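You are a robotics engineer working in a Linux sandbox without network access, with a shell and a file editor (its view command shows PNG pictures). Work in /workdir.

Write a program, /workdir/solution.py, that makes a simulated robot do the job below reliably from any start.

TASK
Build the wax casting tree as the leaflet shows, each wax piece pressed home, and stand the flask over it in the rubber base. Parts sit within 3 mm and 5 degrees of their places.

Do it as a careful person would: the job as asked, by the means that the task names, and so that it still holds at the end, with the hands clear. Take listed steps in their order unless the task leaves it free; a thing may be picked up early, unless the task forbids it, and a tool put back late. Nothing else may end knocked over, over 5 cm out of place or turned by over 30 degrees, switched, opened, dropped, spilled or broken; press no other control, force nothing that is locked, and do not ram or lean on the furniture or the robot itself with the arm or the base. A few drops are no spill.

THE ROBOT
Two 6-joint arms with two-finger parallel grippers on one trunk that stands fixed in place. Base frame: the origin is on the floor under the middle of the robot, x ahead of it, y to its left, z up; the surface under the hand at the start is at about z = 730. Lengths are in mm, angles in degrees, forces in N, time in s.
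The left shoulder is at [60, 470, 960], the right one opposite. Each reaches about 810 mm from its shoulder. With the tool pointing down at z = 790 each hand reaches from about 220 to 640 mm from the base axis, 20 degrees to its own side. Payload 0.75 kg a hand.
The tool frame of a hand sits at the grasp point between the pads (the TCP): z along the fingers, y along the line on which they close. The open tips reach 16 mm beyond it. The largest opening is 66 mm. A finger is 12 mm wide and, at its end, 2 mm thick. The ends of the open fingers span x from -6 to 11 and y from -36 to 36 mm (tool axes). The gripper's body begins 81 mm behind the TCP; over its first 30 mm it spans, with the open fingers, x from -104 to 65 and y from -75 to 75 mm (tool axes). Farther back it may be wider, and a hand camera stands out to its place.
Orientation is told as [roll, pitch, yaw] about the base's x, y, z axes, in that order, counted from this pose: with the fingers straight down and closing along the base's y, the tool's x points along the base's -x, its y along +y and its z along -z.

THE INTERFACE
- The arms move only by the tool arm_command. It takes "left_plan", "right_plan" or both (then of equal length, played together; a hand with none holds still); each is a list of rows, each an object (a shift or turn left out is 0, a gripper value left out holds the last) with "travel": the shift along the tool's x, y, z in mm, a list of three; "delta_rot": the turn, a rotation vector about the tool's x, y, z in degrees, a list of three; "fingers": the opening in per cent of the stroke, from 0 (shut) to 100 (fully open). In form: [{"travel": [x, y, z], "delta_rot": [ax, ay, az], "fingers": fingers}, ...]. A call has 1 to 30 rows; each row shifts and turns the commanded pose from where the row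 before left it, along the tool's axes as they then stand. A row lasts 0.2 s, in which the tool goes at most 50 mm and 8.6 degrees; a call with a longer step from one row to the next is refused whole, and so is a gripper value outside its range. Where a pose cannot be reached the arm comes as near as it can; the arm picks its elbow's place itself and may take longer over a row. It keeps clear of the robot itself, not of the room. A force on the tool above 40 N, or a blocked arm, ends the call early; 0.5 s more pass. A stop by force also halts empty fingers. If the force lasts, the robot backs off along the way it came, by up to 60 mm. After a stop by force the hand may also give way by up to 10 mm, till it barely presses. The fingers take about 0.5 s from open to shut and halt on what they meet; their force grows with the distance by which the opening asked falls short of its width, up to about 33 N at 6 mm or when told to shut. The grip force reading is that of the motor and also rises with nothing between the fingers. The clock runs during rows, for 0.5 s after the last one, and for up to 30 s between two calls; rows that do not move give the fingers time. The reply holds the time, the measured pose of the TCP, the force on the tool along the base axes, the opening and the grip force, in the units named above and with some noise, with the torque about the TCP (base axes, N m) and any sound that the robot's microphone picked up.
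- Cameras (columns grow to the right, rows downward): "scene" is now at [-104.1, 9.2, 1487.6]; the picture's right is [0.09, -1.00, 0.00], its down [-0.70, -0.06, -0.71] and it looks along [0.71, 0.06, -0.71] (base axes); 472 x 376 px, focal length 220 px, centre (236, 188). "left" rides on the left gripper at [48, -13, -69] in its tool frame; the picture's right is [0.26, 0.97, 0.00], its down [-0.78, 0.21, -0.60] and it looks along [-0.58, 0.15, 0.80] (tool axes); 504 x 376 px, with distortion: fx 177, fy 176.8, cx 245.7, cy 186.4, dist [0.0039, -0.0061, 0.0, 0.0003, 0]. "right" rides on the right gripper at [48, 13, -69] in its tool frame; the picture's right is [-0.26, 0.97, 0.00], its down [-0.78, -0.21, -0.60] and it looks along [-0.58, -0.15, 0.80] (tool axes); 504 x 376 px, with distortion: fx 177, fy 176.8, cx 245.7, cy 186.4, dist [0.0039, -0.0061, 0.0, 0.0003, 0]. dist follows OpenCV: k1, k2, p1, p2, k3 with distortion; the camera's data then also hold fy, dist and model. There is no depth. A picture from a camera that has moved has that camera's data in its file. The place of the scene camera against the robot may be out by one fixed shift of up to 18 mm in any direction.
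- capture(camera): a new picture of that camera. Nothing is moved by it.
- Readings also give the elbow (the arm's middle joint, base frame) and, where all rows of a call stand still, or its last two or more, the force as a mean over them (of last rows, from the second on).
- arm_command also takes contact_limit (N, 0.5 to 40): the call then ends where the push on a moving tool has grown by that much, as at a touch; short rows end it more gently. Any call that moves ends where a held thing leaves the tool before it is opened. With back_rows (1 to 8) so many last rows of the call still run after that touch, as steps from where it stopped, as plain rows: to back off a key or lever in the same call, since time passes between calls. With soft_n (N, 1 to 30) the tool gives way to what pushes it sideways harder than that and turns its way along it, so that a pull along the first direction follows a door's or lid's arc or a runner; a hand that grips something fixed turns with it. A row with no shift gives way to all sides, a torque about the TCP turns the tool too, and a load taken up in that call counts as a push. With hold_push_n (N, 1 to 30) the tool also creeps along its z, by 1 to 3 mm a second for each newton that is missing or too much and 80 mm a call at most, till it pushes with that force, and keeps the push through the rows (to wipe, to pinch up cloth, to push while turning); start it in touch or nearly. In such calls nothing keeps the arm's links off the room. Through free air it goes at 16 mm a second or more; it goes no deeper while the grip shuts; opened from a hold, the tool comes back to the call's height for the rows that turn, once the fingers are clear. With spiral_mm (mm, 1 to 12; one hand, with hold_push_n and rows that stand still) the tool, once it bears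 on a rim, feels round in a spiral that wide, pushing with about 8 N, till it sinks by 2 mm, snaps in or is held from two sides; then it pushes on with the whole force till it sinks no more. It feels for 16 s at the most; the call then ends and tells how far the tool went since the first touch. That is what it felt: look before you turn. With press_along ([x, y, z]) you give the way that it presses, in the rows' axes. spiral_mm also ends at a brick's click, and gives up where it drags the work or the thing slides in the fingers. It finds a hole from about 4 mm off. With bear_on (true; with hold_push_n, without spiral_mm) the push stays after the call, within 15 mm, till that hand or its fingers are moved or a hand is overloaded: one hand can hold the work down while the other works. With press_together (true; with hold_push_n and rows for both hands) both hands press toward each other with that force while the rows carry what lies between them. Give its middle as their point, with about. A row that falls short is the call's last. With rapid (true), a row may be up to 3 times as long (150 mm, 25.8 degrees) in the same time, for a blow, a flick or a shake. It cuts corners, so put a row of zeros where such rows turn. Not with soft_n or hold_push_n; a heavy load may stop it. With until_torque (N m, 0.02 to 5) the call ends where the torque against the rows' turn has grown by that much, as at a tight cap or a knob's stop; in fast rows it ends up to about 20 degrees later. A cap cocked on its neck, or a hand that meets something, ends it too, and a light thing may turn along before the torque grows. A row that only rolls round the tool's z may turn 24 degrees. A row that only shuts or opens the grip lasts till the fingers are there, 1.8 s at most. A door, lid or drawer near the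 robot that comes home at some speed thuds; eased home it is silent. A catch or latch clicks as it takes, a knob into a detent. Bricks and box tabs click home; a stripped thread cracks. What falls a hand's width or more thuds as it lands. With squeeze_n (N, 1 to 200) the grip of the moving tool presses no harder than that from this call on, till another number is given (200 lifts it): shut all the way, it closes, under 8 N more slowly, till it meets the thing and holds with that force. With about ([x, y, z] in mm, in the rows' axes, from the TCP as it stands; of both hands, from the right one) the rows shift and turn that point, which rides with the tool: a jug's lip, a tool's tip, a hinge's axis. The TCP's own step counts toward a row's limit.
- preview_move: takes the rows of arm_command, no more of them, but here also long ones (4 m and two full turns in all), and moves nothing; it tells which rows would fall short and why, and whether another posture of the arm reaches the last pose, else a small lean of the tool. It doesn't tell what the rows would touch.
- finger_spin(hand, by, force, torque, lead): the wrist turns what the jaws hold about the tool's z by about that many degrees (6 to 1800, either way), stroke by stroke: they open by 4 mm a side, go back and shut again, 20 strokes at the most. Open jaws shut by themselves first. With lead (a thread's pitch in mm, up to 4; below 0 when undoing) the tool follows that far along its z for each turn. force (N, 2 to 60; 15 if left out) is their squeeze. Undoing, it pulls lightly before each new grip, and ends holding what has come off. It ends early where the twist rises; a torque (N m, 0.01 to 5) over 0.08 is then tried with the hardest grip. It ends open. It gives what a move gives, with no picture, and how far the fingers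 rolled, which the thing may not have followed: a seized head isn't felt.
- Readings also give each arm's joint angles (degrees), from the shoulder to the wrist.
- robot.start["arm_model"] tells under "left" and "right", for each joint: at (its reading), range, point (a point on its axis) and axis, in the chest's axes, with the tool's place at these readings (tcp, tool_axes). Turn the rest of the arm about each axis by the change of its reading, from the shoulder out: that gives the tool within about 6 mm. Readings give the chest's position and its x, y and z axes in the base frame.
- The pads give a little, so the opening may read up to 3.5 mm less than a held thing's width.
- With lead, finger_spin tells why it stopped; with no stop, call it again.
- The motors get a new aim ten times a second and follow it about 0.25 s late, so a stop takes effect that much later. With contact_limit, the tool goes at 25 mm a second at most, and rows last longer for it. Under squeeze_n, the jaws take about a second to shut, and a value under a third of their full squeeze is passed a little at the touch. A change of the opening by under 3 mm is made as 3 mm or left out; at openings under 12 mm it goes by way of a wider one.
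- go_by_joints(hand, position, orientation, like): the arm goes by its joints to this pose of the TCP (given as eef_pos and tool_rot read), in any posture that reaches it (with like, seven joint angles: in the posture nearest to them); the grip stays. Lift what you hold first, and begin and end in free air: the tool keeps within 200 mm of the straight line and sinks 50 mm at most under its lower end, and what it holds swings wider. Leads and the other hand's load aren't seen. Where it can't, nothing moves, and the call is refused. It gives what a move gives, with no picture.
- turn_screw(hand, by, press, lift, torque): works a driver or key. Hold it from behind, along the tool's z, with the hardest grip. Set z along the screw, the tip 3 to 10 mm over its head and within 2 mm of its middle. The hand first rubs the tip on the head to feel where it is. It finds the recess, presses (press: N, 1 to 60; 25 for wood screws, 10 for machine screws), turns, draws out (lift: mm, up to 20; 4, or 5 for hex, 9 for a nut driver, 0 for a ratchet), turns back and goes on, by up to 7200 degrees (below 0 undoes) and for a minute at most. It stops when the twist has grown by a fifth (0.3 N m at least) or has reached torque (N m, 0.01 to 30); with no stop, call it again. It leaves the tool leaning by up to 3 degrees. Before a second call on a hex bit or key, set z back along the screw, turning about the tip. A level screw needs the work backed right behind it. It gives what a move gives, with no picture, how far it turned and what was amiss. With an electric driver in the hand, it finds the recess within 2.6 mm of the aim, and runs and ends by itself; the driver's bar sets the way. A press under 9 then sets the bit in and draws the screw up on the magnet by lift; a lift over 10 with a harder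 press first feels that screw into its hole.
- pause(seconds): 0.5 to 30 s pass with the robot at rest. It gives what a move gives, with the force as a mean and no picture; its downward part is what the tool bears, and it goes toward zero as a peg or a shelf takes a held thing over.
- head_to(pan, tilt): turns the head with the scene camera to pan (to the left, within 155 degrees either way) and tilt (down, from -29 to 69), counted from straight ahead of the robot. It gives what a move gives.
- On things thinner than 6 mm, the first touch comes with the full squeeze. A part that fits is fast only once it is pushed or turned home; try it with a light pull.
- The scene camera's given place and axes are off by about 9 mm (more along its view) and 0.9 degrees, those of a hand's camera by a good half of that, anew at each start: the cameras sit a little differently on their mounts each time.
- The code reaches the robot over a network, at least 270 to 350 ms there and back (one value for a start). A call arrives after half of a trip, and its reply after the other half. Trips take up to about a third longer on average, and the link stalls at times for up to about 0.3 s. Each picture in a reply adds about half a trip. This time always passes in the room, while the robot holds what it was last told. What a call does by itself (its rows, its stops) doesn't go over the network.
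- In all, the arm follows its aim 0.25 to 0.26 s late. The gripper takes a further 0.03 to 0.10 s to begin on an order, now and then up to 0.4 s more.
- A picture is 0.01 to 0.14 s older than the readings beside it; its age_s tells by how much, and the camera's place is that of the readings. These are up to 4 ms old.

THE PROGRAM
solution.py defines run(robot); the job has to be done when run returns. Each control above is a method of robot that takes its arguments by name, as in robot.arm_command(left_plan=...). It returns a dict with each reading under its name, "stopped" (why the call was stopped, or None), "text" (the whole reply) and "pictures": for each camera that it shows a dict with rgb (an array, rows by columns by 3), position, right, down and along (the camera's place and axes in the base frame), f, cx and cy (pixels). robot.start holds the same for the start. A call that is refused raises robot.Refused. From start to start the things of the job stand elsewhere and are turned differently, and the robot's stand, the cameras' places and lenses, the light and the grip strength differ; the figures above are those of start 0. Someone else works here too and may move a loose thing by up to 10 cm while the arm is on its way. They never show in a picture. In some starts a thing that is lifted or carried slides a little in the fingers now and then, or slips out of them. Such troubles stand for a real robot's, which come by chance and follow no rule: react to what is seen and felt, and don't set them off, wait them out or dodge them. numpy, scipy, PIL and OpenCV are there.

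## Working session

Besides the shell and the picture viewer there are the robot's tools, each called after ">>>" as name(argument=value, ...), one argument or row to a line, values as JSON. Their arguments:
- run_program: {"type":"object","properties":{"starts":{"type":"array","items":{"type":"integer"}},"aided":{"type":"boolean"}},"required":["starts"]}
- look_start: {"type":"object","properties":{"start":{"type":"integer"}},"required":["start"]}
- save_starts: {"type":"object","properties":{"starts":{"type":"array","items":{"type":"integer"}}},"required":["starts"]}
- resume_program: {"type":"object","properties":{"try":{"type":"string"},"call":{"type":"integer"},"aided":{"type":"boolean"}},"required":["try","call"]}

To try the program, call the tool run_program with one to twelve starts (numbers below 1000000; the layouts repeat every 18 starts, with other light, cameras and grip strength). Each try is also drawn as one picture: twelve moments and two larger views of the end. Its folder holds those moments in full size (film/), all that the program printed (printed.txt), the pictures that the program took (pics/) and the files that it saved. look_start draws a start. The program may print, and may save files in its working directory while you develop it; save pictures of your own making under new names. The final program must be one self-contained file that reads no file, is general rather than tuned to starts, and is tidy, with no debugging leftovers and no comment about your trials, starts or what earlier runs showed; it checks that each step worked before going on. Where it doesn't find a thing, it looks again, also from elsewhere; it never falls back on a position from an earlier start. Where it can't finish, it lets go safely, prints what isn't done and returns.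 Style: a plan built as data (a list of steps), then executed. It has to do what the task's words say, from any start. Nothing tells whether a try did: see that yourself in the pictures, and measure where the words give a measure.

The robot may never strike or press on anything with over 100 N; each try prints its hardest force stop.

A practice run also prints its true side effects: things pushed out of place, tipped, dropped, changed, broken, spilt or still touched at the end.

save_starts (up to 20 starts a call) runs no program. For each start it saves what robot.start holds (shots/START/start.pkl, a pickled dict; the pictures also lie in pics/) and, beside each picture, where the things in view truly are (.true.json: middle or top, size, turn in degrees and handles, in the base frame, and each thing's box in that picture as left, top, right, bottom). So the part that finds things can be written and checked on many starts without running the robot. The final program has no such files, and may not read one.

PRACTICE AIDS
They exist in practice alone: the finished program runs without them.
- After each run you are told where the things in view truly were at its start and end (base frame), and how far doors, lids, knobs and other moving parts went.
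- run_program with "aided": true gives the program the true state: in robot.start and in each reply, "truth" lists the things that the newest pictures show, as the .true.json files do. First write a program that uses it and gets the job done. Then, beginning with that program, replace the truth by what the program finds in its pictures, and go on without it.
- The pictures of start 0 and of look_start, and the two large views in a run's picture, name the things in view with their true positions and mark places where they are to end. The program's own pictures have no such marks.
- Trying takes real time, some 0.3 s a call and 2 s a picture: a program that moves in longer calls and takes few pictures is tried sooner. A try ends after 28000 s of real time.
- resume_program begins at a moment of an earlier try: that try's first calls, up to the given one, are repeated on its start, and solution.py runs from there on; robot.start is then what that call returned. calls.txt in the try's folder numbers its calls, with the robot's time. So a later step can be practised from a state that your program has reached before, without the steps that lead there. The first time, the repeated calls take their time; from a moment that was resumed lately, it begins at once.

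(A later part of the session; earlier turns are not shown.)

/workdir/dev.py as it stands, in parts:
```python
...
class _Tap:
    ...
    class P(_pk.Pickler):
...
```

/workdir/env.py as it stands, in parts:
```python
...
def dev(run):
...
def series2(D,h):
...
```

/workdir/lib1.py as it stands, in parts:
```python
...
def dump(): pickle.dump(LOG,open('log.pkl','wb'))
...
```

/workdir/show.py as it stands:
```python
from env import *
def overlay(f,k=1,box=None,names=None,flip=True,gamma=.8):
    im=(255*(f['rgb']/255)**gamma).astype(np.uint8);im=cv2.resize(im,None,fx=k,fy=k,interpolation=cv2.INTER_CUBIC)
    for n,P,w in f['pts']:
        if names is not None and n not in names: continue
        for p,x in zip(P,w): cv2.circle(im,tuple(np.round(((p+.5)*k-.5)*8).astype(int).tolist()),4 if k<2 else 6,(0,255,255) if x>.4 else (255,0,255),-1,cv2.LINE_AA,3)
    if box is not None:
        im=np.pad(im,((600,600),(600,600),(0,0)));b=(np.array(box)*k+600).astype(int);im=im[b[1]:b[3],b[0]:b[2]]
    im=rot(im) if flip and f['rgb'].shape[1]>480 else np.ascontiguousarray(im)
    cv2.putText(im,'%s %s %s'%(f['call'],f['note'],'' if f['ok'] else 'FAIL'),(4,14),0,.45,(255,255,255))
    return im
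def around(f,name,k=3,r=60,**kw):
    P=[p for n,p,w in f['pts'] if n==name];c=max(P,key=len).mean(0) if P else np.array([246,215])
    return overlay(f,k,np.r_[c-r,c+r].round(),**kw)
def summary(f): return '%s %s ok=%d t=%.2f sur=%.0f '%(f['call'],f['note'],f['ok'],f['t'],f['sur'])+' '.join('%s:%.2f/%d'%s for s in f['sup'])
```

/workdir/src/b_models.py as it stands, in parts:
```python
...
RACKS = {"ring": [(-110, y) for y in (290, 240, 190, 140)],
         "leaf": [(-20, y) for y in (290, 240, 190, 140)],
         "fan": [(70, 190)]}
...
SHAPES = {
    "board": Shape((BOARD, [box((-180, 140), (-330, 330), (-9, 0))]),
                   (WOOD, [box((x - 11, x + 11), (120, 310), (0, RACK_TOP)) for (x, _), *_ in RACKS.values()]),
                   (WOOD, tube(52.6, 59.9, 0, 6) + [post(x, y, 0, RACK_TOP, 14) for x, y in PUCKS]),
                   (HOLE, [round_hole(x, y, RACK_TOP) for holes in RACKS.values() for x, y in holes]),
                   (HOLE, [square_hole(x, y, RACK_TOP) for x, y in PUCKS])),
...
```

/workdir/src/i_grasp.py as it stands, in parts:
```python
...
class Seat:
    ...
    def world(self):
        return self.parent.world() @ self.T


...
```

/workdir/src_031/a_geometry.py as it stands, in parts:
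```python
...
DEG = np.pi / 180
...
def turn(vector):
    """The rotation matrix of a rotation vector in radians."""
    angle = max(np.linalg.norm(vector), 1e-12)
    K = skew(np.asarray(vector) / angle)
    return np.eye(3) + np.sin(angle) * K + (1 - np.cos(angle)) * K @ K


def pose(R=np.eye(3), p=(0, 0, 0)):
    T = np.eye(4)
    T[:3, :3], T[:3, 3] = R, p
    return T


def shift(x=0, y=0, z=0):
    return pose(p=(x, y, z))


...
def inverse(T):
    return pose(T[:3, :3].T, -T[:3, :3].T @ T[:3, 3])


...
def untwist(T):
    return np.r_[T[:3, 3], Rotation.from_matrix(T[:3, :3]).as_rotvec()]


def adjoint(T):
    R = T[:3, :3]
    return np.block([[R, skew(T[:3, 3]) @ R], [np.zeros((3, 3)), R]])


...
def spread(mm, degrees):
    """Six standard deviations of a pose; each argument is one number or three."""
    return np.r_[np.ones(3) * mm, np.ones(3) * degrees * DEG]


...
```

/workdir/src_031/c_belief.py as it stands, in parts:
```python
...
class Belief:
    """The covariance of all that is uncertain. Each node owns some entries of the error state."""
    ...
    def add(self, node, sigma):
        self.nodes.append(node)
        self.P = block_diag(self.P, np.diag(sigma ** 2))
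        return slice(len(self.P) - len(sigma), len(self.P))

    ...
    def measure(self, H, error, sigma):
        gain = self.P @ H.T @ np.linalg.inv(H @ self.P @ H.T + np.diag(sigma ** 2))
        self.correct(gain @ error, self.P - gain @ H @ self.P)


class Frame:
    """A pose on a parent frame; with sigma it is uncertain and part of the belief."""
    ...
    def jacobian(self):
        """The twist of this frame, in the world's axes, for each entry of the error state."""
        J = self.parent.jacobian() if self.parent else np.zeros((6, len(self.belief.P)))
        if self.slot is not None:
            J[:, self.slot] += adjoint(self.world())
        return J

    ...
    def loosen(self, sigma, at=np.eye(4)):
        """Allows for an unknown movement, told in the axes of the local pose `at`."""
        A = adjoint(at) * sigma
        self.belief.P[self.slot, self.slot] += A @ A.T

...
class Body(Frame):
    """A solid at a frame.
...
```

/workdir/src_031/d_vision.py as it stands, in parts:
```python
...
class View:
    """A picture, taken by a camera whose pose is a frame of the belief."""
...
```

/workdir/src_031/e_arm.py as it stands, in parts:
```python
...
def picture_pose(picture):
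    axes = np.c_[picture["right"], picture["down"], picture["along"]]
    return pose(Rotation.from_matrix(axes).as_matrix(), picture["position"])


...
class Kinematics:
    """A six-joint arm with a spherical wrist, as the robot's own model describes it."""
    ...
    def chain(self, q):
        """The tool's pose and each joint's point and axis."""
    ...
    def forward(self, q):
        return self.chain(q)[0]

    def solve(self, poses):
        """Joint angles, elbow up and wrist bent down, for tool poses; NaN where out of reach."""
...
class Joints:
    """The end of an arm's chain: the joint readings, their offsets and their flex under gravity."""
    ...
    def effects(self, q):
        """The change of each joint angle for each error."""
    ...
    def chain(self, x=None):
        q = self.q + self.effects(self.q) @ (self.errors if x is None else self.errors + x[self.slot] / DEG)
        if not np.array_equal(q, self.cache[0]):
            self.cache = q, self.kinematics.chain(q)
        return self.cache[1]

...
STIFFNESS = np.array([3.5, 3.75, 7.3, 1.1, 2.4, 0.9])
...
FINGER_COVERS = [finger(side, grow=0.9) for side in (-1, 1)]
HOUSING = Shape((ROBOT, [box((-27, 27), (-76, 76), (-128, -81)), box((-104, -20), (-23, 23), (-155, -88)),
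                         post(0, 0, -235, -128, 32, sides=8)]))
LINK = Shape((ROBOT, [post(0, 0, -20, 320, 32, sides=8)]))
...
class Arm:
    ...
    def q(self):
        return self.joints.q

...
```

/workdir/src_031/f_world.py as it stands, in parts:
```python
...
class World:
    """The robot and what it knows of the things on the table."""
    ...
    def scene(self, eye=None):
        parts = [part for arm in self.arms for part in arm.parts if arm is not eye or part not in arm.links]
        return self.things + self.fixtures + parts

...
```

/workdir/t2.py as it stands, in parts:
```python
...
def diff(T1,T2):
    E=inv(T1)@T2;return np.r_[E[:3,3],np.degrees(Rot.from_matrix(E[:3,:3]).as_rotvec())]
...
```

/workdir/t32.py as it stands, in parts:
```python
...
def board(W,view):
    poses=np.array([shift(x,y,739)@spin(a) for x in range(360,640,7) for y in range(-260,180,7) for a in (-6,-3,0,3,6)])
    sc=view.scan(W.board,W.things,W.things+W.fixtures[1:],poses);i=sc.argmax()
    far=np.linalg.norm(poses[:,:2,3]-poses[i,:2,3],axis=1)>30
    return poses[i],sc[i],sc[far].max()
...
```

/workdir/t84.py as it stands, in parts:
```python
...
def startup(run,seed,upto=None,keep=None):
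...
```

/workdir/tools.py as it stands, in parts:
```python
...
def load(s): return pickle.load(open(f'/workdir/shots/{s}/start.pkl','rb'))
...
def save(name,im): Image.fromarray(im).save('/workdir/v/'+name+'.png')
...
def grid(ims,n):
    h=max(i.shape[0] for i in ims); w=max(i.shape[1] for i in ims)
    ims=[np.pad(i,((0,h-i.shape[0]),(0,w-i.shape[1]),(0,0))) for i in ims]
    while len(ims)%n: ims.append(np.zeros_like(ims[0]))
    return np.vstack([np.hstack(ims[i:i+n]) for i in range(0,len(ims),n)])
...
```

View /workdir/v/a1.png

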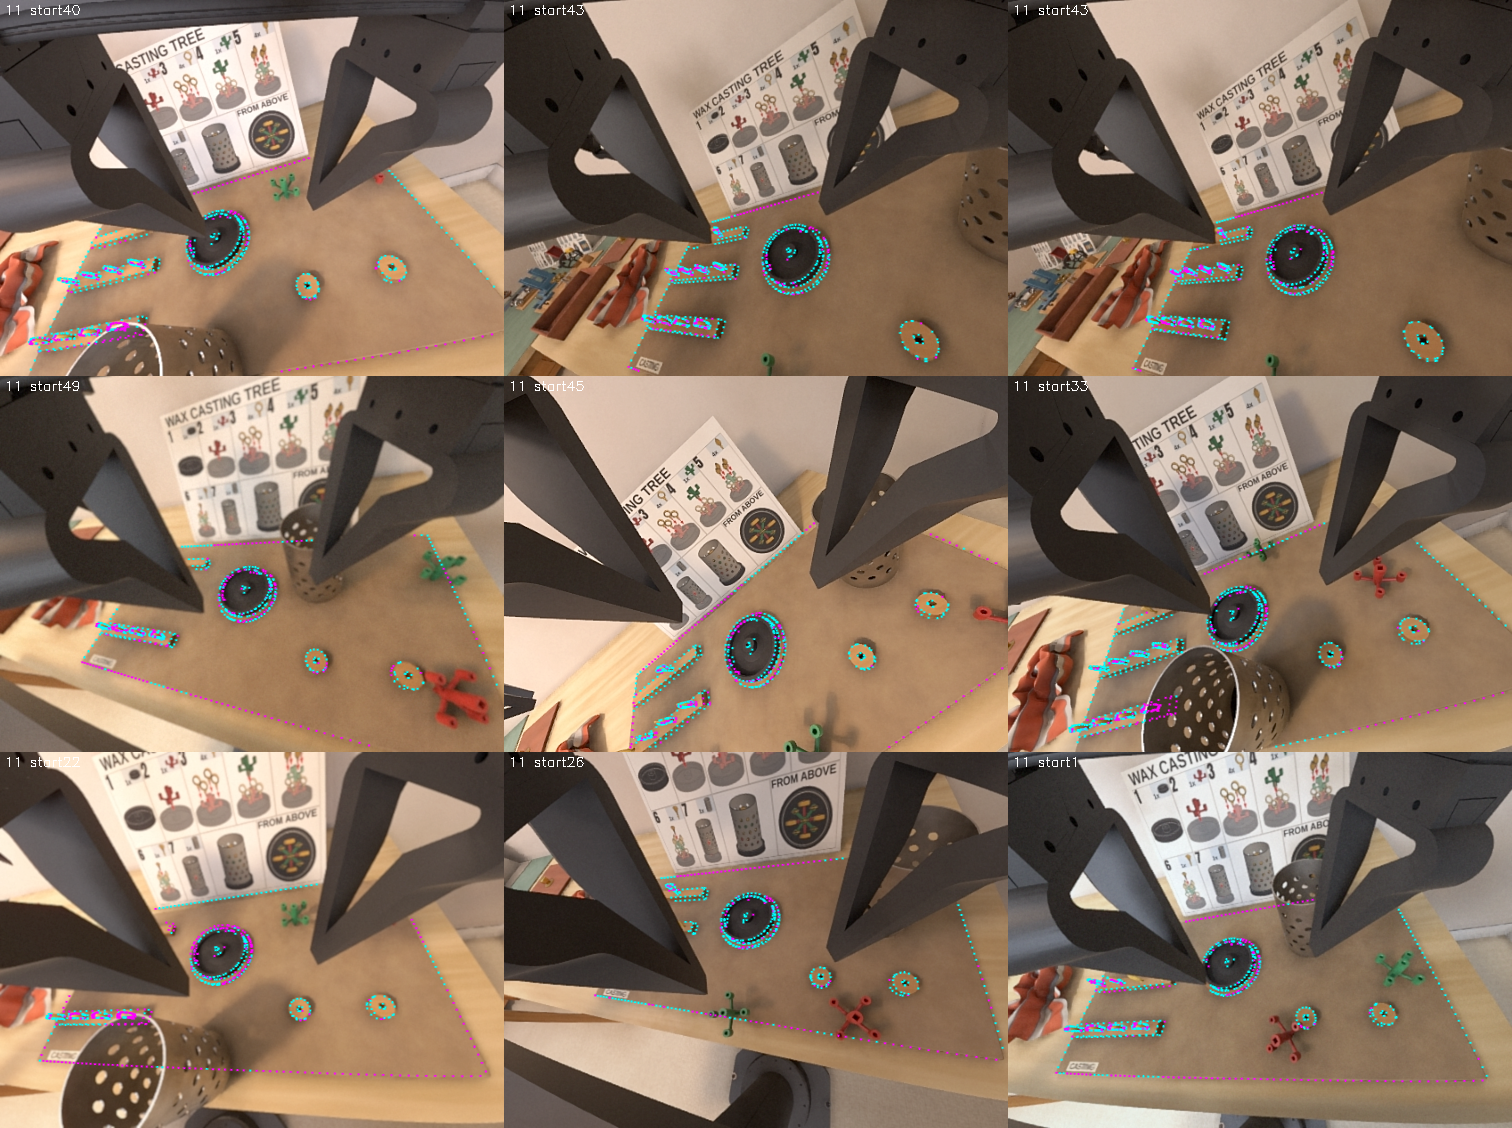

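```bash
cd /workdir && export OMP_NUM_THREADS=1 OPENBLAS_NUM_THREADS=1; cat > t85.py <<'E'
from t84 import *
ims=[]
for run,idx in [('034_start45',(3,4,5,6,7)),('027_start38',(3,5)),('025_start12',(5,)),('029_start33',(6,))]:
    keep=[];startup(run,0,keep=keep);ims+=[overlay(keep[i]) for i in idx]
save('a',grid(ims,3))
D=dev('034_start45')
for h in ('left','right'):
    p=D['log'][0][2]['pictures'][h];print({k:v for k,v in p.items() if k!='rgb'})
E
python3 t85.py
```

```text
{'position': array([ 282.3,  117.2, 1102.8]), 'right': array([-0.25,  0.97,  0.01]), 'down': array([0.78, 0.2 , 0.59]), 'along': array([ 0.57,  0.16, -0.81]), 'f': 177.0, 'cx': 245.7, 'cy': 186.4, 'fy': 176.8, 'dist': array([ 0.  , -0.01,  0.  ,  0.  ,  0.  ]), 'model': 'radial', 'age_s': 0.024}
{'position': array([ 281.5, -117.7, 1091.7]), 'right': array([ 0.25,  0.97, -0.01]), 'down': array([ 0.78, -0.2 ,  0.59]), 'along': array([ 0.57, -0.16, -0.81]), 'f': 177.0, 'cx': 245.7, 'cy': 186.4, 'fy': 176.8, 'dist': array([ 0.  , -0.01,  0.  ,  0.  ,  0.  ]), 'model': 'radial', 'age_s': 0.022}
```

View /workdir/v/a.png

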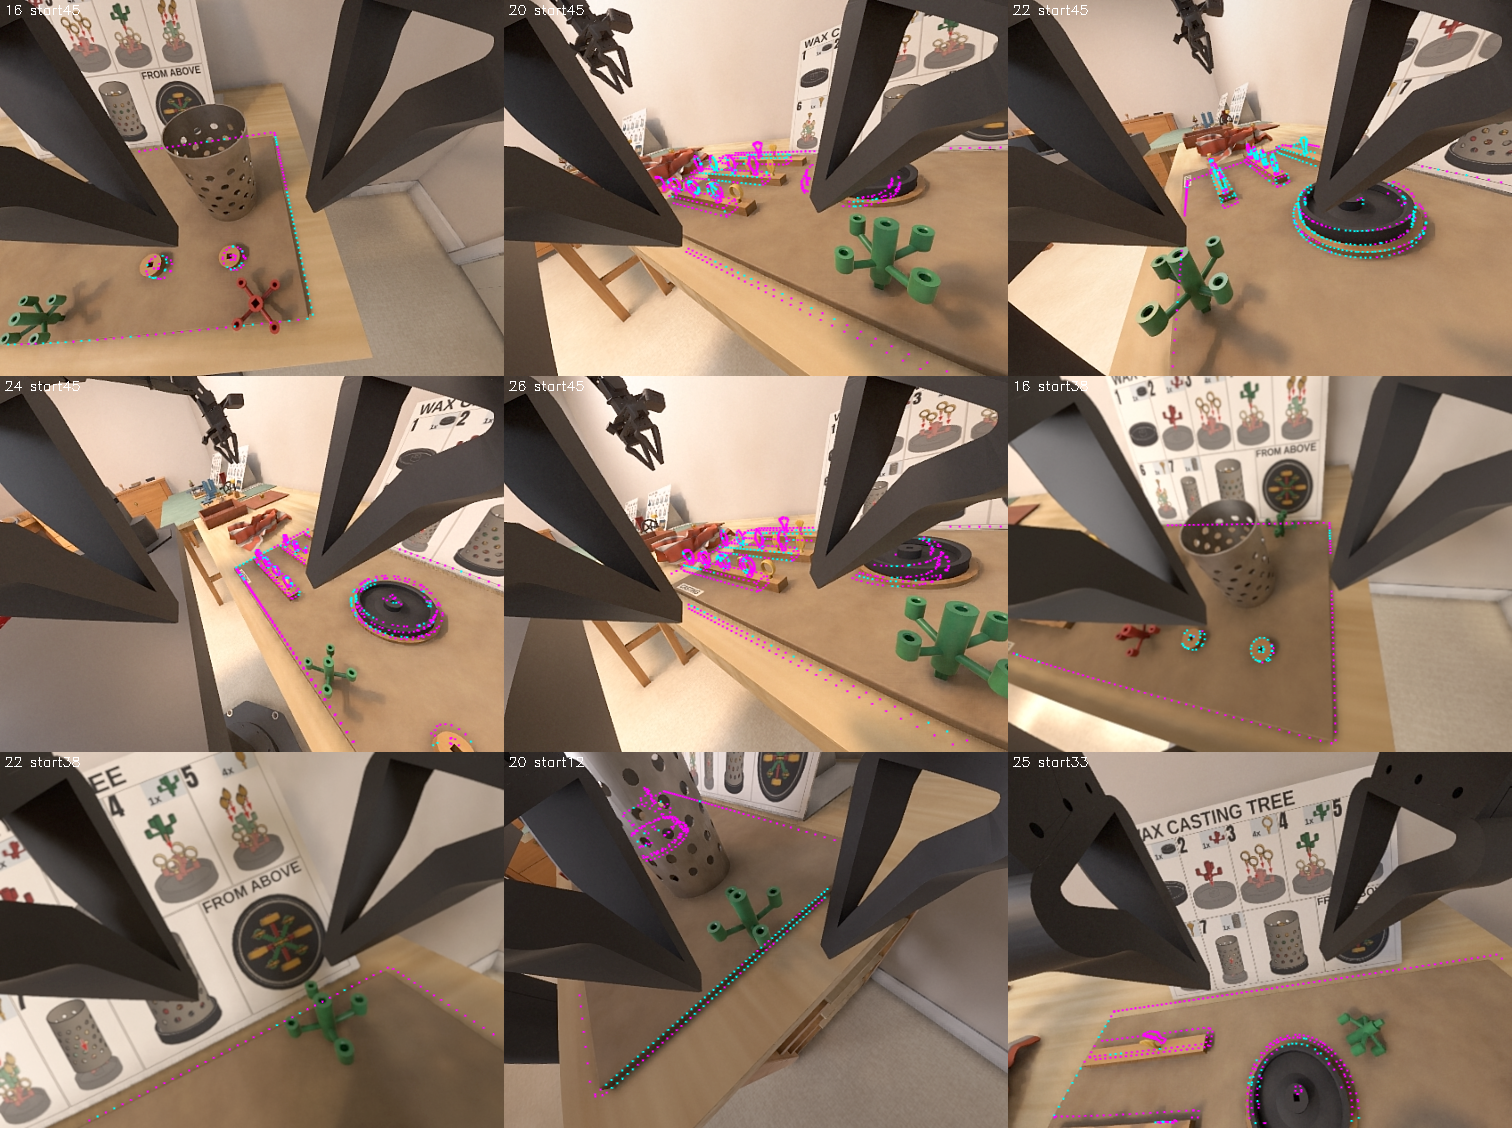

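```bash
cd /workdir && export OMP_NUM_THREADS=1 OPENBLAS_NUM_THREADS=1; cat > t86.py <<'E'
# free fits of the hand pictures: true camera pose against the prediction
from t84 import *
import copy
def quality(W): return sum(b.support*b.samples for b in W.things)/max(1,sum(b.samples for b in W.things))
def snap(W): return [(n,copy.copy(getattr(n,'T',None)),copy.copy(getattr(n,'errors',None))) for n in W.belief.nodes],W.belief.P.copy()
def back(W,s):
    for n,T,e in s[0]:
        if T is not None: n.T=T
        if e is not None: n.errors=e
    W.belief.P=s[1].copy()
_f=World.fit
def fit(W,v,eye=None,needed=()):
    if eye is None: return _f(W,v,eye,needed)
    s=snap(W);pred=inverse(W.board.world())@eye.camera.world();best=None;qs=[]
    J=adjoint(inverse(eye.camera.world()))@(eye.camera.jacobian()-W.board.jacobian());C=J@W.belief.P@J.T
    for k in range(8):
        back(W,s)
        if k>=3: eye.tool.loosen(spread(6,2),eye.camera.T)
        _f(W,v,eye);q=quality(W);qs.append(q)
        if k>=3 and (best is None or q>best[0]): best=q,inverse(W.board.world())@eye.camera.world()
    back(W,s);x=untwist(inverse(pred)@best[1]);chi=x@np.linalg.solve(C,x)
    H=J;W.belief.measure(H,x,spread(1,.2));_f(W,v,eye)
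    x[3:]/=DEG;sd=np.sqrt(np.diag(C));sd[3:]/=DEG
    print(eye.name[0],'q',eye.q.round(0),'Q',np.round(qs,2),'-> %.2f'%quality(W),'err',x.round(1),'sd',sd.round(1),'chi %.0f'%chi)
    global LAST;LAST=W
World.fit=fit
for run in sys.argv[1:]:
    print(run);startup(run,0,9)
    for a in LAST.arms: print(a.name,a.joints.errors.round(1),(untwist(inverse(a.mount)@a.camera.T)/spread(1,1)).round(1))
E
python3 t86.py 034_start45 > o1.txt & python3 t86.py 029_start33 > o2.txt; wait; cat o1.txt o2.txt
```

```text
034_start45
l q [46. 18. 86. 11. 70. 40.] Q [0.71 0.71 0.7  0.71 0.71 0.71 0.71 0.7 ] -> 0.71 err [ 3.6 -3.6 -1.1 -0.4 -2.   0.4] sd [13.2 14.4 13.2  1.6  2.1  2. ] chi 3
l q [35. 31. 67.  7. 70.  1.] Q [0.81 0.82 0.81 0.82 0.82 0.82 0.82 0.81] -> 0.82 err [ 1.3 -0.3 -1.6 -0.2 -0.   0.2] sd [1.9 1.2 1.2 0.2 0.2 0.2] chi 3
r q [ 32.  -3. 116.  25.  43.  29.] Q [0.68 0.69 0.7  0.7  0.7  0.69 0.7  0.69] -> 0.68 err [ 7.8  4.3  3.  -0.3 -1.1  0.6] sd [10.8 10.1  9.9  1.6  2.1  2. ] chi 4
r q [ 15.  -3. 119.  10.  67.  -0.] Q [0.37 0.37 0.36 0.54 0.57 0.56 0.55 0.56] -> 0.45 err [-4.7 -6.2 10.1 -0.7 -0.6 -0.6] sd [1.3 1.5 1.3 0.4 0.4 0.3] chi 177
r q [ 63.  19. 118. -15.  16.  31.] Q [0.26 0.25 0.26 0.8  0.78 0.77 0.77 0.79] -> 0.65 err [14.3  1.4 -7.5 -0.6  2.4 -0.2] sd [1.7 1.9 1.9 0.2 0.4 0.3] chi 168
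r q [ 37.  22. 113.  45.  34. -79.] Q [0.73 0.74 0.74 0.76 0.76 0.74 0.75 0.75] -> 0.76 err [ 2.4  1.8  1.   0.6  0.  -0.5] sd [0.7 0.8 0.7 0.2 0.3 0.2] chi 31
r q [ 49.   0. 109.  25.  61. -41.] Q [0.71 0.71 0.71 0.73 0.72 0.71 0.73 0.74] -> 0.72 err [-1.   1.4 -1.1 -0.3 -0.4 -0.1] sd [0.7 0.8 0.7 0.2 0.2 0.2] chi 21
r q [ 66.  20. 115. -11.  16.  25.] Q [0.75 0.75 0.75 0.76 0.77 0.77 0.77 0.77] -> 0.77 err [ 2.8  1.   0.4  0.2 -0.1 -0.4] sd [0.7 0.7 0.7 0.2 0.2 0.2] chi 24
r q [ 41.  29. 102.  48.  58. -98.] Q [0.58 0.57 0.58 0.62 0.6  0.64 0.63 0.63] -> 0.60 err [ 1.3  0.8  1.7  0.7 -0.8 -0.3] sd [0.7 0.7 0.6 0.2 0.2 0.2] chi 39
left [-0.6  0.1  1.5  0.8 -3.1 -2.6 -0.6  0.1  0.  -0.1] [-1.2 -0.9  4.1 -1.1 -0.4  0.7]
right [ 1.9  2.2 -1.1 -3.8 -1.7  4.2 -1.7 -0.7 -0.  -0.7] [-5.1  1.6  7.5  0.1 -0.4 -0. ]
029_start33
l q [47. 29. 69. 10. 75. 45.] Q [0.81 0.81 0.82 0.82 0.82 0.81 0.81 0.81] -> 0.81 err [ 9.5  9.4  4.4  1.1  0.7 -0.6] sd [13.  15.3 14.4  1.6  2.1  2. ] chi 2
l q [44. 47. 36. -6. 89. 11.] Q [0.79 0.79 0.79 0.79 0.82 0.82 0.82 0.82] -> 0.82 err [-0.1  0.5 -0.5 -0.1  0.1 -0. ] sd [1.7 1.7 1.  0.3 0.3 0.2] chi 1
r q [ 25.  -2. 116.  23.  52.  14.] Q [0.69 0.68 0.69 0.68 0.68 0.68 0.68 0.68] -> 0.68 err [ 0.2 -0.2  2.9  2.6 -0.5 -4.7] sd [ 9.6 10.1  9.4  1.9  1.8  2. ] chi 11
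r q [ 33. -10. 132.  34.  42. -21.] Q [0.45 0.46 0.46 0.47 0.46 0.46 0.46 0.46] -> 0.45 err [0.8 0.3 0.9 0.1 0.1 0.1] sd [1.4 0.9 0.9 0.3 0.2 0.2] chi 1
r q [ 33.  41.  79. -21.  30.  41.] Q [0.82 0.82 0.82 0.82 0.82 0.82 0.82 0.82] -> 0.82 err [-0.8 -4.9 -1.8  1.4 -0.2 -0. ] sd [2.2 2.9 1.2 0.3 0.4 0.4] chi 24
r q [  15.   47.   66.   34.   74. -111.] Q [0.71 0.71 0.71 0.7  0.7  0.7  0.71 0.7 ] -> 0.72 err [-0.9  6.6 -4.1 -0.  -0.1 -0.4] sd [1.1 1.1 1.  0.3 0.3 0.3] chi 68
r q [36. 30. 69.  4. 62. 26.] Q [0.09 0.09 0.09 0.74 0.74 0.75 0.73 0.75] -> 0.71 err [-0.4  4.6 -1.6 -0.9 -0.7  0.2] sd [0.8 0.8 0.8 0.2 0.2 0.2] chi 107
r q [ 36.  28. 101. -34.  26.  66.] Q [0.43 0.43 0.44 0.66 0.66 0.67 0.67 0.51] -> 0.05 err [ 2.1  1.7  4.6 -1.2 -0.1  0.3] sd [0.7 0.7 0.8 0.2 0.2 0.2] chi 79
r q [ 16.  32.  94.  40.  36. -75.] Q [0.7  0.69 0.69 0.72 0.72 0.68 0.69 0.69] -> 0.69 err [-0.4  2.5  1.1 -0.1 -0.3 -0.6] sd [0.7 0.7 0.7 0.2 0.2 0.2] chi 34
left [ 0.2  0.5  0.1  0.8  0.4  0.2 -0.3  0.  -0.2  0. ] [-0.3 -1.2 -0.1 -0.3 -0.2 -0.6]
right [ 0.3  0.5 -0.5 -1.5  2.7 -1.7  0.4  0.6  1.   1.1] [ 0.5  0.8 -6.4 -0.7  0.1  0. ]
```

```bash
cd /workdir && export OMP_NUM_THREADS=1 OPENBLAS_NUM_THREADS=1; cat > t87.py <<'E'
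# ground truth of hand camera poses against the board from free fits of pictures rich in features
from show import *
def collect(run):
    D=dev(run);L=D['log'];out=[];S=L[0][2]
    K={h:Kinematics(S['arm_model'][h],np.array(S['chest position'])) for h in ('left','right')}
    ser={h:series2(D,h) for h in K};seen=set();rng=np.random.default_rng(0)
    for f in D['fits']:
        c=f['call']
        if c<=0 or f['rgb'].shape[1]<480 or c in seen or not any(n=='board' for n,*_ in f['sup']): continue
        seen.add(c);h=L[c][1]['camera'];pic=L[c][2]['pictures'][h];B=Belief();poses=f['poses'];T0=dict(poses)['board']
        s=ser[h];j=np.searchsorted(s['i'],c,'right')-1
        if out and [o for o in out if o['h']==h] and np.abs([o for o in out if o['h']==h][-1]['q']-s['q'][j]).max()<1: continue
        shapes={**SHAPES,'housing':HOUSING,'link':LINK};scene=[];k=0
        for n,T in poses:
            if n=='finger': sh=FINGER_COVERS[k%2];k+=1
            else: sh=shapes[n]
            scene.append(Body(B,n,sh,None,inverse(T0)@T))
        cam=Frame(B,None,inverse(T0)@f['cam'],spread(4,1.2));v=View(pic,cam)
        want=[b for b in scene if b.name=='board' or b.name in RACKS and abs(b.T[2,3]-5)<2.5 and abs(b.T[1,3])>100]
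        best=None;P0=B.P.copy();C0=cam.T
        for t in range(2):
            B.P=P0.copy();cam.T=C0;v.fit(want,scene,rng);q=sum(b.support*b.samples for b in want)/max(1,sum(b.samples for b in want))
            if best is None or q>best[0]: best=q,cam.T,B.P.copy()
            if q>.62: break
        tr=[t for t in S.get('truth',[]) if 'sprue base' in t['name']]
        out.append(dict(h=h,call=c,q=s['q'][j],hist=s['q'][:j+1][-12:],cmd=s['c'][j],tau=s['tau'][j],gap=L[s['i'][j]][2][h+'_finger_gap'],read=picture_pose(pic),Q=best[0],n=sum(b.samples for b in want),cam=best[1],P=best[2],B=T0,flask=any(n=='flask' and (inverse(T0)@T)[2,3]>3 for n,T in poses)))
    pickle.dump((out,K,S.get('truth')),open('st/gt_%s.pkl'%run,'wb'));print(run,len(out),flush=True)
for run in sys.argv[1:]: collect(run)
E
python3 t87.py 034_start45 034_start47 034_start42 029_start33 > o1.txt 2>&1 & python3 t87.py 034_start49 034_start54 032_start40 034_start43 > o2.txt 2>&1; wait; cat o1.txt o2.txt
```

```text
034_start45 150
034_start47 164
034_start42 155
029_start33 45
034_start49 120
034_start54 132
032_start40 142
034_start43 147
```

```bash
cd /workdir && export OMP_NUM_THREADS=1 OPENBLAS_NUM_THREADS=1; cat > t88.py <<'E'
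from env import *
RUNS='034_start45 034_start47 034_start42 029_start33 034_start49 034_start54 032_start40 034_start43'.split()
def lastdir(o):
    d=np.diff(o['hist'],axis=0);s=np.zeros(6)
    for r in d: s=np.clip(s+r/0.3,-1,1)
    return s
def design(o,K,extras):
    q=o['q'];T,pts,ax=K.chain(q);Jq=np.vstack([np.cross(pts,ax).T,ax.T])*DEG
    E=Joints.effects(None,q);cols=[Jq@E[:,:6]*1.5,Jq@E[:,6:]*.7,adjoint(o['read'])*spread((3,3,8),.5),np.eye(6)*spread((3,3,1),(.05,.05,.3))]
    if 'lash' in extras: cols.append(Jq*lastdir(o)*.5)
    if 'gain' in extras: cols.append(Jq*(q-[20,20,80,0,60,0])/60*.7)
    if 'sin' in extras: cols+= [Jq*np.sin(q*DEG)*1,Jq*np.cos(q*DEG)*1]
    if 'sin2' in extras: cols+= [Jq*np.sin(2*q*DEG)*.5,Jq*np.cos(2*q*DEG)*.5]
    if 'tau' in extras: cols.append(Jq*o['tau']/STIFFNESS*.5)
    if 'sign' in extras: cols.append(Jq[:,1:5]*np.tanh(20*E[1:5,6:].diagonal())*.5)
    if 'geo' in extras:
        for i in range(6):
            F=pose(np.linalg.svd(ax[i][None])[2].T,pts[i]) ; 
            M=np.eye(4)
            for p,a,an in list(zip(K.points,K.axes,q*DEG))[:i]: R=turn(a*an);M=M@pose(R,p-R@p)
            cols.append(adjoint(M@shift(*K.points[i]))*spread(1.5,.3))
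    return np.hstack(cols)
def solve(run,h,extras,show=False):
    out,K,tr=pickle.load(open('st/gt_%s.pkl'%run,'rb'));K=K[h]
    O=[o for o in out if o['h']==h and o['Q']>.55 and o['n']>250 and not o['flask'] and np.sqrt(np.diag(o['P'])[:3]).max()<1.2]
    if len(O)<12: return None
    B=O[-1]['B'];A=[];y=[];Wt=[]
    for o in O:
        C=B@o['cam'];e=untwist(inverse(o['read'])@C);Ad=adjoint(inverse(o['read']))
        A.append(Ad@design(o,K,extras));y.append(e);Wt.append(np.linalg.cholesky(np.linalg.inv(o['P']+np.diag(spread(.4,.1)**2))).T)
    A,y,Wt=map(np.array,(A,y,Wt));w=np.ones(len(O))
    for it in range(5):
        M=(Wt@A*w[:,None,None]).reshape(-1,A.shape[2]);b=(np.einsum('nij,nj->ni',Wt,y)*w[:,None]).ravel()
        x=np.linalg.solve(M.T@M+np.eye(M.shape[1]),M.T@b);r=y-A@x;chi=(np.einsum('nij,nj->ni',Wt,r)**2).sum(1);w=1/np.sqrt(1+chi/30)
    r=r/spread(1,1)
    if show: return O,r,x,chi
    return len(O),np.median(chi),np.percentile(chi,90),np.sqrt((r[:,:3]**2).sum(1).mean()),np.sqrt((r[:,3:]**2).sum(1).mean())
if __name__=='__main__':
  for run in RUNS:
    for h in ('left','right'):
        s=''
        for ex in [(),('lash',),('gain',),('sin',),('sin','sin2'),('tau',),('sign',),('geo',)]:
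            r=solve(run,h,ex)
            if r: s+=' | %s %.0f/%.0f %.1f %.2f'%('+'.join(ex),*r[1:]);n=r[0]
        if s: print(run[4:],h[0],n,s)
E
python3 t88.py
```

```text
start45 l 17  |  1/3 1.0 0.19 | lash 1/3 1.0 0.19 | gain 1/3 0.9 0.19 | sin 1/3 0.9 0.18 | sin+sin2 1/3 0.9 0.18 | tau 1/3 1.0 0.19 | sign 1/3 1.0 0.20 | geo 1/3 0.9 0.18
start45 r 61  |  21/120 4.7 0.90 | lash 21/126 4.7 0.90 | gain 20/120 4.7 0.89 | sin 21/120 4.5 0.88 | sin+sin2 20/116 4.5 0.88 | tau 22/120 4.6 0.90 | sign 21/120 4.7 0.89 | geo 12/78 3.9 0.78
start47 l 19  |  2/4 0.6 0.15 | lash 2/3 0.5 0.16 | gain 2/4 0.5 0.15 | sin 2/4 0.5 0.15 | sin+sin2 2/4 0.5 0.15 | tau 2/3 0.6 0.15 | sign 2/4 0.6 0.15 | geo 1/3 0.5 0.14
start47 r 48  |  2/7 0.8 0.20 | lash 2/7 0.8 0.20 | gain 2/7 0.8 0.20 | sin 2/6 0.8 0.19 | sin+sin2 2/6 0.8 0.19 | tau 2/7 0.8 0.20 | sign 2/7 0.8 0.20 | geo 2/6 0.8 0.19
start42 l 44  |  2/5 0.7 0.21 | lash 2/5 0.7 0.20 | gain 2/5 0.6 0.21 | sin 2/4 0.7 0.20 | sin+sin2 2/4 0.7 0.20 | tau 2/5 0.6 0.21 | sign 2/5 0.7 0.21 | geo 1/5 0.6 0.20
start49 l 39  |  2/5 0.6 0.17 | lash 2/5 0.6 0.17 | gain 2/5 0.6 0.17 | sin 2/4 0.6 0.16 | sin+sin2 2/4 0.6 0.15 | tau 2/5 0.6 0.17 | sign 2/5 0.6 0.17 | geo 2/4 0.6 0.16
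start54 l 46  |  2/6 0.6 0.17 | lash 2/6 0.6 0.16 | gain 2/6 0.6 0.16 | sin 1/6 0.6 0.16 | sin+sin2 2/5 0.6 0.16 | tau 2/6 0.6 0.17 | sign 1/6 0.6 0.17 | geo 1/5 0.5 0.17
start40 l 21  |  2/5 0.6 0.16 | lash 2/4 0.5 0.15 | gain 2/4 0.6 0.15 | sin 2/5 0.6 0.15 | sin+sin2 1/5 0.5 0.14 | tau 2/5 0.6 0.16 | sign 2/5 0.6 0.16 | geo 1/4 0.4 0.13
start40 r 48  |  2/7 0.8 0.18 | lash 2/7 0.8 0.18 | gain 2/7 0.8 0.18 | sin 2/6 0.7 0.17 | sin+sin2 2/5 0.7 0.16 | tau 2/7 0.8 0.18 | sign 2/7 0.8 0.18 | geo 1/4 0.6 0.15
start43 l 42  |  2/4 0.5 0.17 | lash 2/4 0.5 0.17 | gain 2/4 0.5 0.17 | sin 2/4 0.5 0.16 | sin+sin2 2/4 0.5 0.16 | tau 2/4 0.5 0.17 | sign 2/4 0.5 0.17 | geo 1/4 0.5 0.17
start43 r 17  |  8/81 2.0 0.71 | lash 7/76 2.0 0.71 | gain 7/76 1.9 0.69 | sin 8/68 1.9 0.67 | sin+sin2 6/61 1.9 0.66 | tau 7/79 2.0 0.71 | sign 8/82 2.0 0.71 | geo 6/56 1.8 0.63
```

```bash
cd /workdir && export OMP_NUM_THREADS=1 OPENBLAS_NUM_THREADS=1; cat > t89.py <<'E'
from t88 import *
for run in ('034_start43','034_start45'):
    O,r,x,chi=solve(run,'right',(),True)
    print(run,x.round(1))
    for o,e,c in list(zip(O,r,chi))[:22]: print(o['call'],o['q'].round(0),'Q%.2f'%o['Q'],e.round(1),'%.0f'%c,np.sqrt(np.diag(o['P']))[:3].round(1))
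    D=dev(run);S=D['log'][0][2];K=Kinematics(S['arm_model']['right'],np.array(S['chest position']))
    print([ (untwist(inverse(K.forward(o['q']))@o['read'])/spread(1,1)).round(1) for o in O[:3]])
    print(K.points.round(1),K.axes.round(3),K.tool.round(3))
E
python3 t89.py
```

```text
034_start43 [-0.8 -0.3 -0.5  3.   1.2 -0.8  0.4 -0.3  0.3 -0.2  1.2  1.6 -0.9 -0.3  0.8  0.1  0.5 -0.3  0.5  1.1  1.2  0.3]
11 [34. 24. 84. 23. 48. -0.] Q0.66 [-0.6 -1.2 -0.8 -0.2  0.1 -0.2] 5 [0.8 0.7 0.5]
20 [ 60.  41.  80. -21.  30.  26.] Q0.70 [ 0.3  1.2 -0.1  0.1  0.2 -0.1] 13 [0.5 0.4 0.3]
22 [ 41.  44.  76.  35.  46. -74.] Q0.64 [ 0.6  0.7 -0.1  0.  -0.1 -0.1] 3 [0.5 0.4 0.3]
30 [  17.   23.  115.   41.   52. -123.] Q0.62 [-1.5  0.  -0.7 -0.3  0.4  0.7] 27 [0.5 0.6 0.4]
46 [41. 53. 57.  2. 35. -8.] Q0.56 [ 0.3 -0.2 -0.1 -0.2 -0.  -0.3] 7 [0.4 0.4 0.3]
49 [41. 54. 58.  1. 33. -7.] Q0.58 [-1.2 -3.4  1.  -0.4  0.4  0.7] 76 [0.3 0.4 0.2]
57 [41. 55. 58.  2. 32. -9.] Q0.61 [-0.6 -1.2  0.7  0.1  0.2  0.4] 24 [0.2 0.4 0.2]
63 [41. 52. 58.  2. 35. -9.] Q0.58 [-1.4 -4.4  0.5 -0.5  0.3  0.9] 89 [0.4 0.4 0.3]
65 [ 44.  50.  54. -15.  42.  18.] Q0.63 [ 0.5  0.2 -0.4 -0.  -0.1 -0.1] 2 [0.4 0.6 0.4]
67 [ 45.  54.  56. -17.  35.  21.] Q0.63 [-1.2  0.6  1.   0.8  0.3  0.6] 57 [0.3 0.5 0.2]
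69 [ 44.  56.  57. -17.  34.  21.] Q0.71 [-1.4  2.   2.1  1.7  0.3  0.9] 224 [0.2 0.4 0.1]
77 [ 39.  54.  52.  13.  42. -30.] Q0.62 [ 0.6 -0.6 -0.3 -0.2 -0.1 -0.2] 8 [0.3 0.5 0.4]
211 [ 42.  50.  55.  31.  76. -95.] Q0.69 [ 0.9  0.3 -0.5 -0.1 -0.2 -0.1] 8 [0.6 0.6 0.5]
228 [ 45.  50.  52. -16.  44.  21.] Q0.66 [ 0.4  0.2 -0.4 -0.1 -0.1 -0.2] 3 [0.4 0.5 0.4]
231 [ 45.  51.  54. -16.  40.  21.] Q0.64 [ 0.5  0.4 -0.5 -0.  -0.1 -0.1] 2 [0.4 0.5 0.4]
240 [ 45.  52.  55. -17.  39.  22.] Q0.64 [ 0.   1.  -0.4  0.1 -0.1 -0.1] 4 [0.4 0.5 0.4]
247 [ 45.  50.  53. -16.  42.  21.] Q0.64 [-0.   1.2  0.1  0.2 -0.  -0.1] 3 [0.5 0.6 0.4]
[array([ 47.9,  13.2, -69.7, -25.6, -33.3, 100.8]), array([ 47.7,  13.3, -69.7, -25.6, -33.3, 100.8]), array([ 47.3,  13. , -69.6, -25.7, -33.2, 100.8])]
[[  60.  -470.1  911.8]
 [  60.  -470.1  959.9]
 [ 119.6 -470.1 1259.9]
 [ 119.5 -470.1 1459.8]
 [ 119.5 -470.1 1559.8]
 [ 119.5 -470.1 1664.5]] [[ 0.  0.  1.]
 [ 0.  1.  0.]
 [ 0.  1. -0.]
 [-0.  0.  1.]
 [-0.  1. -0.]
 [-0.  0.  1.]] [[   1.     -0.     -0.    119.41]
 [   0.      1.      0.   -470.11]
 [   0.     -0.      1.   1759.51]
 [   0.      0.      0.      1.  ]]
034_start45 [ 1.3  0.1  0.  -2.8 -1.2  2.7  0.1 -0.9 -0.4  0.1 -1.8  1.6  0.7  0.3 -0.4  1.1 -3.7  3.   1.   6.   9.4 -2.5]
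11 [ 32.  -3. 116.  25.  43.  29.] Q0.68 [ 5.   9.8  4.   1.9 -1.2  0.4] 146 [0.8 0.8 0.5]
20 [ 63.  19. 118. -15.  16.  31.] Q0.74 [ 3.3  0.5 -1.8  0.3 -0.1 -0. ] 40 [0.6 0.5 0.5]
22 [ 37.  22. 113.  46.  34. -79.] Q0.75 [-0.4  0.1  0.1 -0.2  0.1  0.1] 5 [0.4 0.4 0.3]
24 [ 49.   0. 109.  25.  61. -41.] Q0.73 [-7.1  7.3 -2.9  0.2  1.   1.4] 147 [0.8 1.2 0.5]
26 [ 66.  20. 115. -11.  16.  26.] Q0.73 [ 4.8  0.7 -0.   0.2 -0.4  0. ] 62 [0.5 0.4 0.4]
31 [ 57.  23.  78.  28.  67. -37.] Q0.74 [-1.5 -1.8 -2.  -0.7  0.2 -0. ] 22 [0.7 0.9 0.6]
33 [ 39.  31.  64.   8.  81. -21.] Q0.66 [ 0.1 -2.1 -1.8 -0.1 -0.4 -0.4] 33 [0.8 0.7 0.4]
35 [47. 43. 47.  7. 67. -2.] Q0.70 [-0.9  0.7  0.   0.1 -0.1 -0.3] 16 [0.6 0.8 0.4]
43 [ 60.  16. 122. -13.  18.  23.] Q0.79 [ 2.2  0.4 -0.9  0.1  0.   0. ] 19 [0.6 0.4 0.3]
45 [ 34.  17. 122.  52.  32. -92.] Q0.72 [ 0.4  0.1  0.2 -0.3 -0.  -0.1] 6 [0.3 0.4 0.3]
52 [ 64.  19. 118. -29.  17.  52.] Q0.76 [ 3.   1.4 -1.8  0.5 -0.2  0.1] 45 [0.6 0.5 0.5]
54 [ 38.  22. 109.  36.  42. -73.] Q0.68 [ 0.1 -0.  -0.7 -0.2  0.1  0. ] 6 [0.5 0.4 0.3]
62 [  -8.    9.  140.   52.   54. -122.] Q0.64 [-0.8 -0.2 -0.1  0.1  0.1  0.2] 4 [0.6 0.5 0.4]
72 [  -4.    4.  144.   50.   48. -117.] Q0.62 [-0.6  0.4  0.4  0.3  0.1  0.1] 6 [0.7 0.5 0.3]
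79 [ 36.  24. 107.  42.  47. -92.] Q0.72 [-0.9  0.1 -0.4 -0.2  0.4  0.3] 14 [0.4 0.4 0.3]
81 [ 53.   1. 109.   5.  53. -17.] Q0.73 [-7.7  3.3 -0.7  0.2  1.1  1.1] 125 [0.8 1.  0.4]
85 [ 45.  21. 110.  34.  38. -81.] Q0.67 [-2.   1.1 -0.3 -0.3  0.4  0.6] 43 [0.4 0.5 0.3]
87 [64. 26. 76.  6. 54.  4.] Q0.71 [-0.   1.  -0.2 -0.  -0.   0.1] 4 [0.7 0.8 0.4]
89 [ 40.  19.  86.  -6.  59. -17.] Q0.61 [-11.6  -1.   11.2   1.5   2.    1.3] 392 [0.9 1.2 0.6]
93 [ 15. -16. 129.  21.  69. -61.] Q0.63 [-5.1 -0.8  0.5 -0.   0.6  0.5] 26 [1.  0.9 0.4]
95 [ 67.  26. 103. -20.  25.  27.] Q0.59 [ 3.2  3.  -0.2  0.5 -0.2  0.3] 48 [0.5 0.5 0.4]
98 [ 41.  31.  99.  53.  45. -93.] Q0.73 [ 0.6 -1.2 -0.7 -0.5  0.1 -0.3] 26 [0.4 0.4 0.3]
[array([ 47.7,  13.1, -69.4, -25.7, -33.4, 100.8]), array([ 47.2,  12.6, -69.3, -25.6, -33.4, 100.9]), array([ 47.5,  12.3, -69.6, -25.7, -33.4, 100.8])]
[[  60.  -469.9  911.7]
 [  60.  -469.9  959.8]
 [ 119.5 -469.9 1259.7]
 [ 119.5 -469.9 1459.8]
 [ 119.5 -469.9 1559.8]
 [ 119.6 -469.9 1664.6]] [[ 0.  0.  1.]
 [ 0.  1.  0.]
 [ 0.  1.  0.]
 [ 0.  0.  1.]
 [ 0.  1. -0.]
 [ 0.  0.  1.]] [[   1.     -0.     -0.    119.49]
 [   0.      1.      0.   -469.82]
 [   0.     -0.      1.   1759.56]
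 [   0.      0.      0.      1.  ]]
```

```bash
cd /workdir && export OMP_NUM_THREADS=1 OPENBLAS_NUM_THREADS=1; sed -i "s/B=O\[-1\]\['B'\];/B=shift(*[t for t in tr if 'sprue base' in t['name']][0]['centre'][:2],739);/" t88.py; cat > t89.py <<'E'
from t88 import *
for run in RUNS:
  for h in ('left','right'):
    z=solve(run,h,(),True)
    if not z: continue
    O,r,x,chi=z
    print(run,h,len(O),'joints',(x[:6]*1.5).round(1),'flex',(x[6:10]*.7).round(1),'mount',(x[10:16]*[3,3,8,.5,.5,.5]).round(1),'board',x[16:].round(1),'chi',np.percentile(chi,[50,90]).round(0))
O,r,x,chi=solve('034_start45','right',(),True)
for o,e,c in list(zip(O,r,chi))[:22]: print(o['call'],o['q'].round(0),'Q%.2f'%o['Q'],e.round(1),'%.0f'%c,np.sqrt(np.diag(o['P']))[:3].round(1))
E
python3 t89.py
```

```text
034_start45 left 17 joints [-0.1  0.1  0.4  0.5 -1.9 -2.4] flex [-0.3  0.   0.  -0. ] mount [-2.3 -1.3  5.2 -1.1  0.1  0.4] board [-0.8 -0.1 -0.6  0.7 -1.5  0.7] chi [2. 4.]
034_start45 right 61 joints [ 2.2  0.  -0.  -4.2 -1.8  3.9] flex [-0.  -0.5 -0.1  0.2] mount [-5.5  3.6  6.2  0.  -0.2  0.6] board [-2.4  2.7 -0.8  6.8  8.1 -1.4] chi [ 20. 111.]
034_start47 left 19 joints [ 0.9  0.3 -0.2 -2.2 -1.4 -1.3] flex [-0.1 -0.1 -0.3 -0.2] mount [-3.3  4.6 13.8 -0.1 -0.1  0.2] board [-1.1 -0.2  0.2 -0.   0.3  0.7] chi [2. 4.]
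034_start47 right 48 joints [ 0.3 -0.2  0.6 -1.3 -0.4  1.9] flex [ 0.3 -0.4  0.   0. ] mount [-0.5  1.2 -3.3 -0.1 -0.   0.2] board [ 0.3  0.1 -1.7 -1.7 -2.5  0.3] chi [3. 7.]
034_start42 left 44 joints [-0.8 -0.6  1.   2.6 -1.1  2.2] flex [ 0.3 -0.4 -0.2  0. ] mount [-0.6  0.2  2.7 -0.2  0.1 -0.2] board [-0.   0.1  0.8 -1.7  0.2  0.1] chi [2. 5.]
034_start49 left 39 joints [ 0.8  0.2  0.  -2.5 -0.1 -0.7] flex [-0.1 -0.1  0.1 -0.1] mount [-2.9 -0.4 -6.1 -0.4 -0.4 -0.1] board [-0.1 -0.3  0.1  0.8  0.3 -0.1] chi [2. 5.]
034_start54 left 46 joints [-0.9 -0.6  0.8  2.8 -0.5  1.5] flex [ 0.2 -0.3 -0.2 -0.1] mount [ 1.   2.6 -8.1  0.3 -0.3 -0.5] board [ 0.2  0.2  0.3 -1.1  0.3  0. ] chi [2. 6.]
032_start40 left 21 joints [-1.  -0.6  0.3  2.2  2.5  0.1] flex [ 0.3 -0.2 -0.3 -0.1] mount [-4.1 -2.   1.3 -0.5  0.1  0.2] board [ 1.4  0.1  0.4 -1.9  2.4 -1. ] chi [2. 5.]
032_start40 right 48 joints [ 1.   0.  -0.2 -2.  -2.4 -2. ] flex [ 0.3 -0.   0.2 -0. ] mount [ -0.9   1.2 -12.3  -0.5   0.5   0.1] board [-1.6 -0.4 -0.8 -3.3 -2.8 -1.2] chi [2. 8.]
034_start43 left 42 joints [-0.   0.   0.  -0.   0.3  5.7] flex [-0.   0.  -0.   0.1] mount [-5.7  0.7  3.2 -0.3  0.5 -0.3] board [ 0.2  0.   0.3  0.5  0.  -0.2] chi [2. 4.]
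034_start43 right 17 joints [-1.2 -0.1 -0.7  4.6  1.7 -1.2] flex [ 0.1 -0.3  0.5  0.1] mount [ 3.3  3.6 -6.1 -0.3  0.5  0.1] board [ 0.4 -1.2 -0.1  2.1  1.7  0.1] chi [ 8. 86.]
11 [ 32.  -3. 116.  25.  43.  29.] Q0.68 [ 4.6 10.2  3.9  2.  -1.1  0.5] 150 [0.8 0.8 0.5]
20 [ 63.  19. 118. -15.  16.  31.] Q0.74 [ 3.1  0.2 -1.7  0.2 -0.1 -0.1] 37 [0.6 0.5 0.5]
22 [ 37.  22. 113.  46.  34. -79.] Q0.75 [-0.3  0.2  0.  -0.1  0.1  0. ] 3 [0.4 0.4 0.3]
24 [ 49.   0. 109.  25.  61. -41.] Q0.73 [-6.7  7.3 -2.8  0.3  1.   1.3] 134 [0.8 1.2 0.5]
26 [ 66.  20. 115. -11.  16.  26.] Q0.73 [ 4.7  0.3 -0.   0.2 -0.4 -0.1] 57 [0.5 0.4 0.4]
31 [ 57.  23.  78.  28.  67. -37.] Q0.74 [-1.3 -2.  -1.9 -0.6  0.2 -0.1] 18 [0.7 0.9 0.6]
33 [ 39.  31.  64.   8.  81. -21.] Q0.66 [ 0.6 -1.8 -1.7 -0.1 -0.4 -0.4] 29 [0.8 0.7 0.4]
35 [47. 43. 47.  7. 67. -2.] Q0.70 [-0.6  0.7 -0.3  0.1 -0.1 -0.3] 14 [0.6 0.8 0.4]
43 [ 60.  16. 122. -13.  18.  23.] Q0.79 [ 2.2  0.2 -0.8  0.1  0.  -0. ] 17 [0.6 0.4 0.3]
45 [ 34.  17. 122.  52.  32. -92.] Q0.72 [ 0.6  0.2  0.1 -0.2 -0.1 -0.1] 6 [0.3 0.4 0.3]
52 [ 64.  19. 118. -29.  17.  52.] Q0.76 [ 2.8  1.1 -1.8  0.5 -0.2  0. ] 40 [0.6 0.5 0.5]
54 [ 38.  22. 109.  36.  42. -73.] Q0.68 [ 0.2  0.1 -0.6 -0.1  0.1  0. ] 4 [0.5 0.4 0.3]
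62 [  -8.    9.  140.   52.   54. -122.] Q0.64 [-1.  -0.4  0.1  0.   0.2  0.2] 4 [0.6 0.5 0.4]
72 [  -4.    4.  144.   50.   48. -117.] Q0.62 [-0.6  0.2  0.6  0.2  0.1  0.1] 5 [0.7 0.5 0.3]
79 [ 36.  24. 107.  42.  47. -92.] Q0.72 [-0.8  0.2 -0.4 -0.2  0.3  0.2] 9 [0.4 0.4 0.3]
81 [ 53.   1. 109.   5.  53. -17.] Q0.73 [-7.2  3.3 -0.6  0.2  1.   1.1] 111 [0.8 1.  0.4]
85 [ 45.  21. 110.  34.  38. -81.] Q0.67 [-1.7  1.2 -0.3 -0.2  0.3  0.5] 32 [0.4 0.5 0.3]
87 [64. 26. 76.  6. 54.  4.] Q0.71 [ 0.2  0.7 -0.3 -0.  -0.1  0.1] 2 [0.7 0.8 0.4]
89 [ 40.  19.  86.  -6.  59. -17.] Q0.61 [-10.9  -0.6  11.    1.5   1.9   1.3] 370 [0.9 1.2 0.6]
93 [ 15. -16. 129.  21.  69. -61.] Q0.63 [-4.9 -0.7  0.7 -0.   0.6  0.5] 25 [1.  0.9 0.4]
95 [ 67.  26. 103. -20.  25.  27.] Q0.59 [ 3.3  2.6 -0.3  0.5 -0.3  0.2] 44 [0.5 0.5 0.4]
98 [ 41.  31.  99.  53.  45. -93.] Q0.73 [ 0.7 -1.1 -0.9 -0.4  0.  -0.4] 24 [0.4 0.4 0.3]
```

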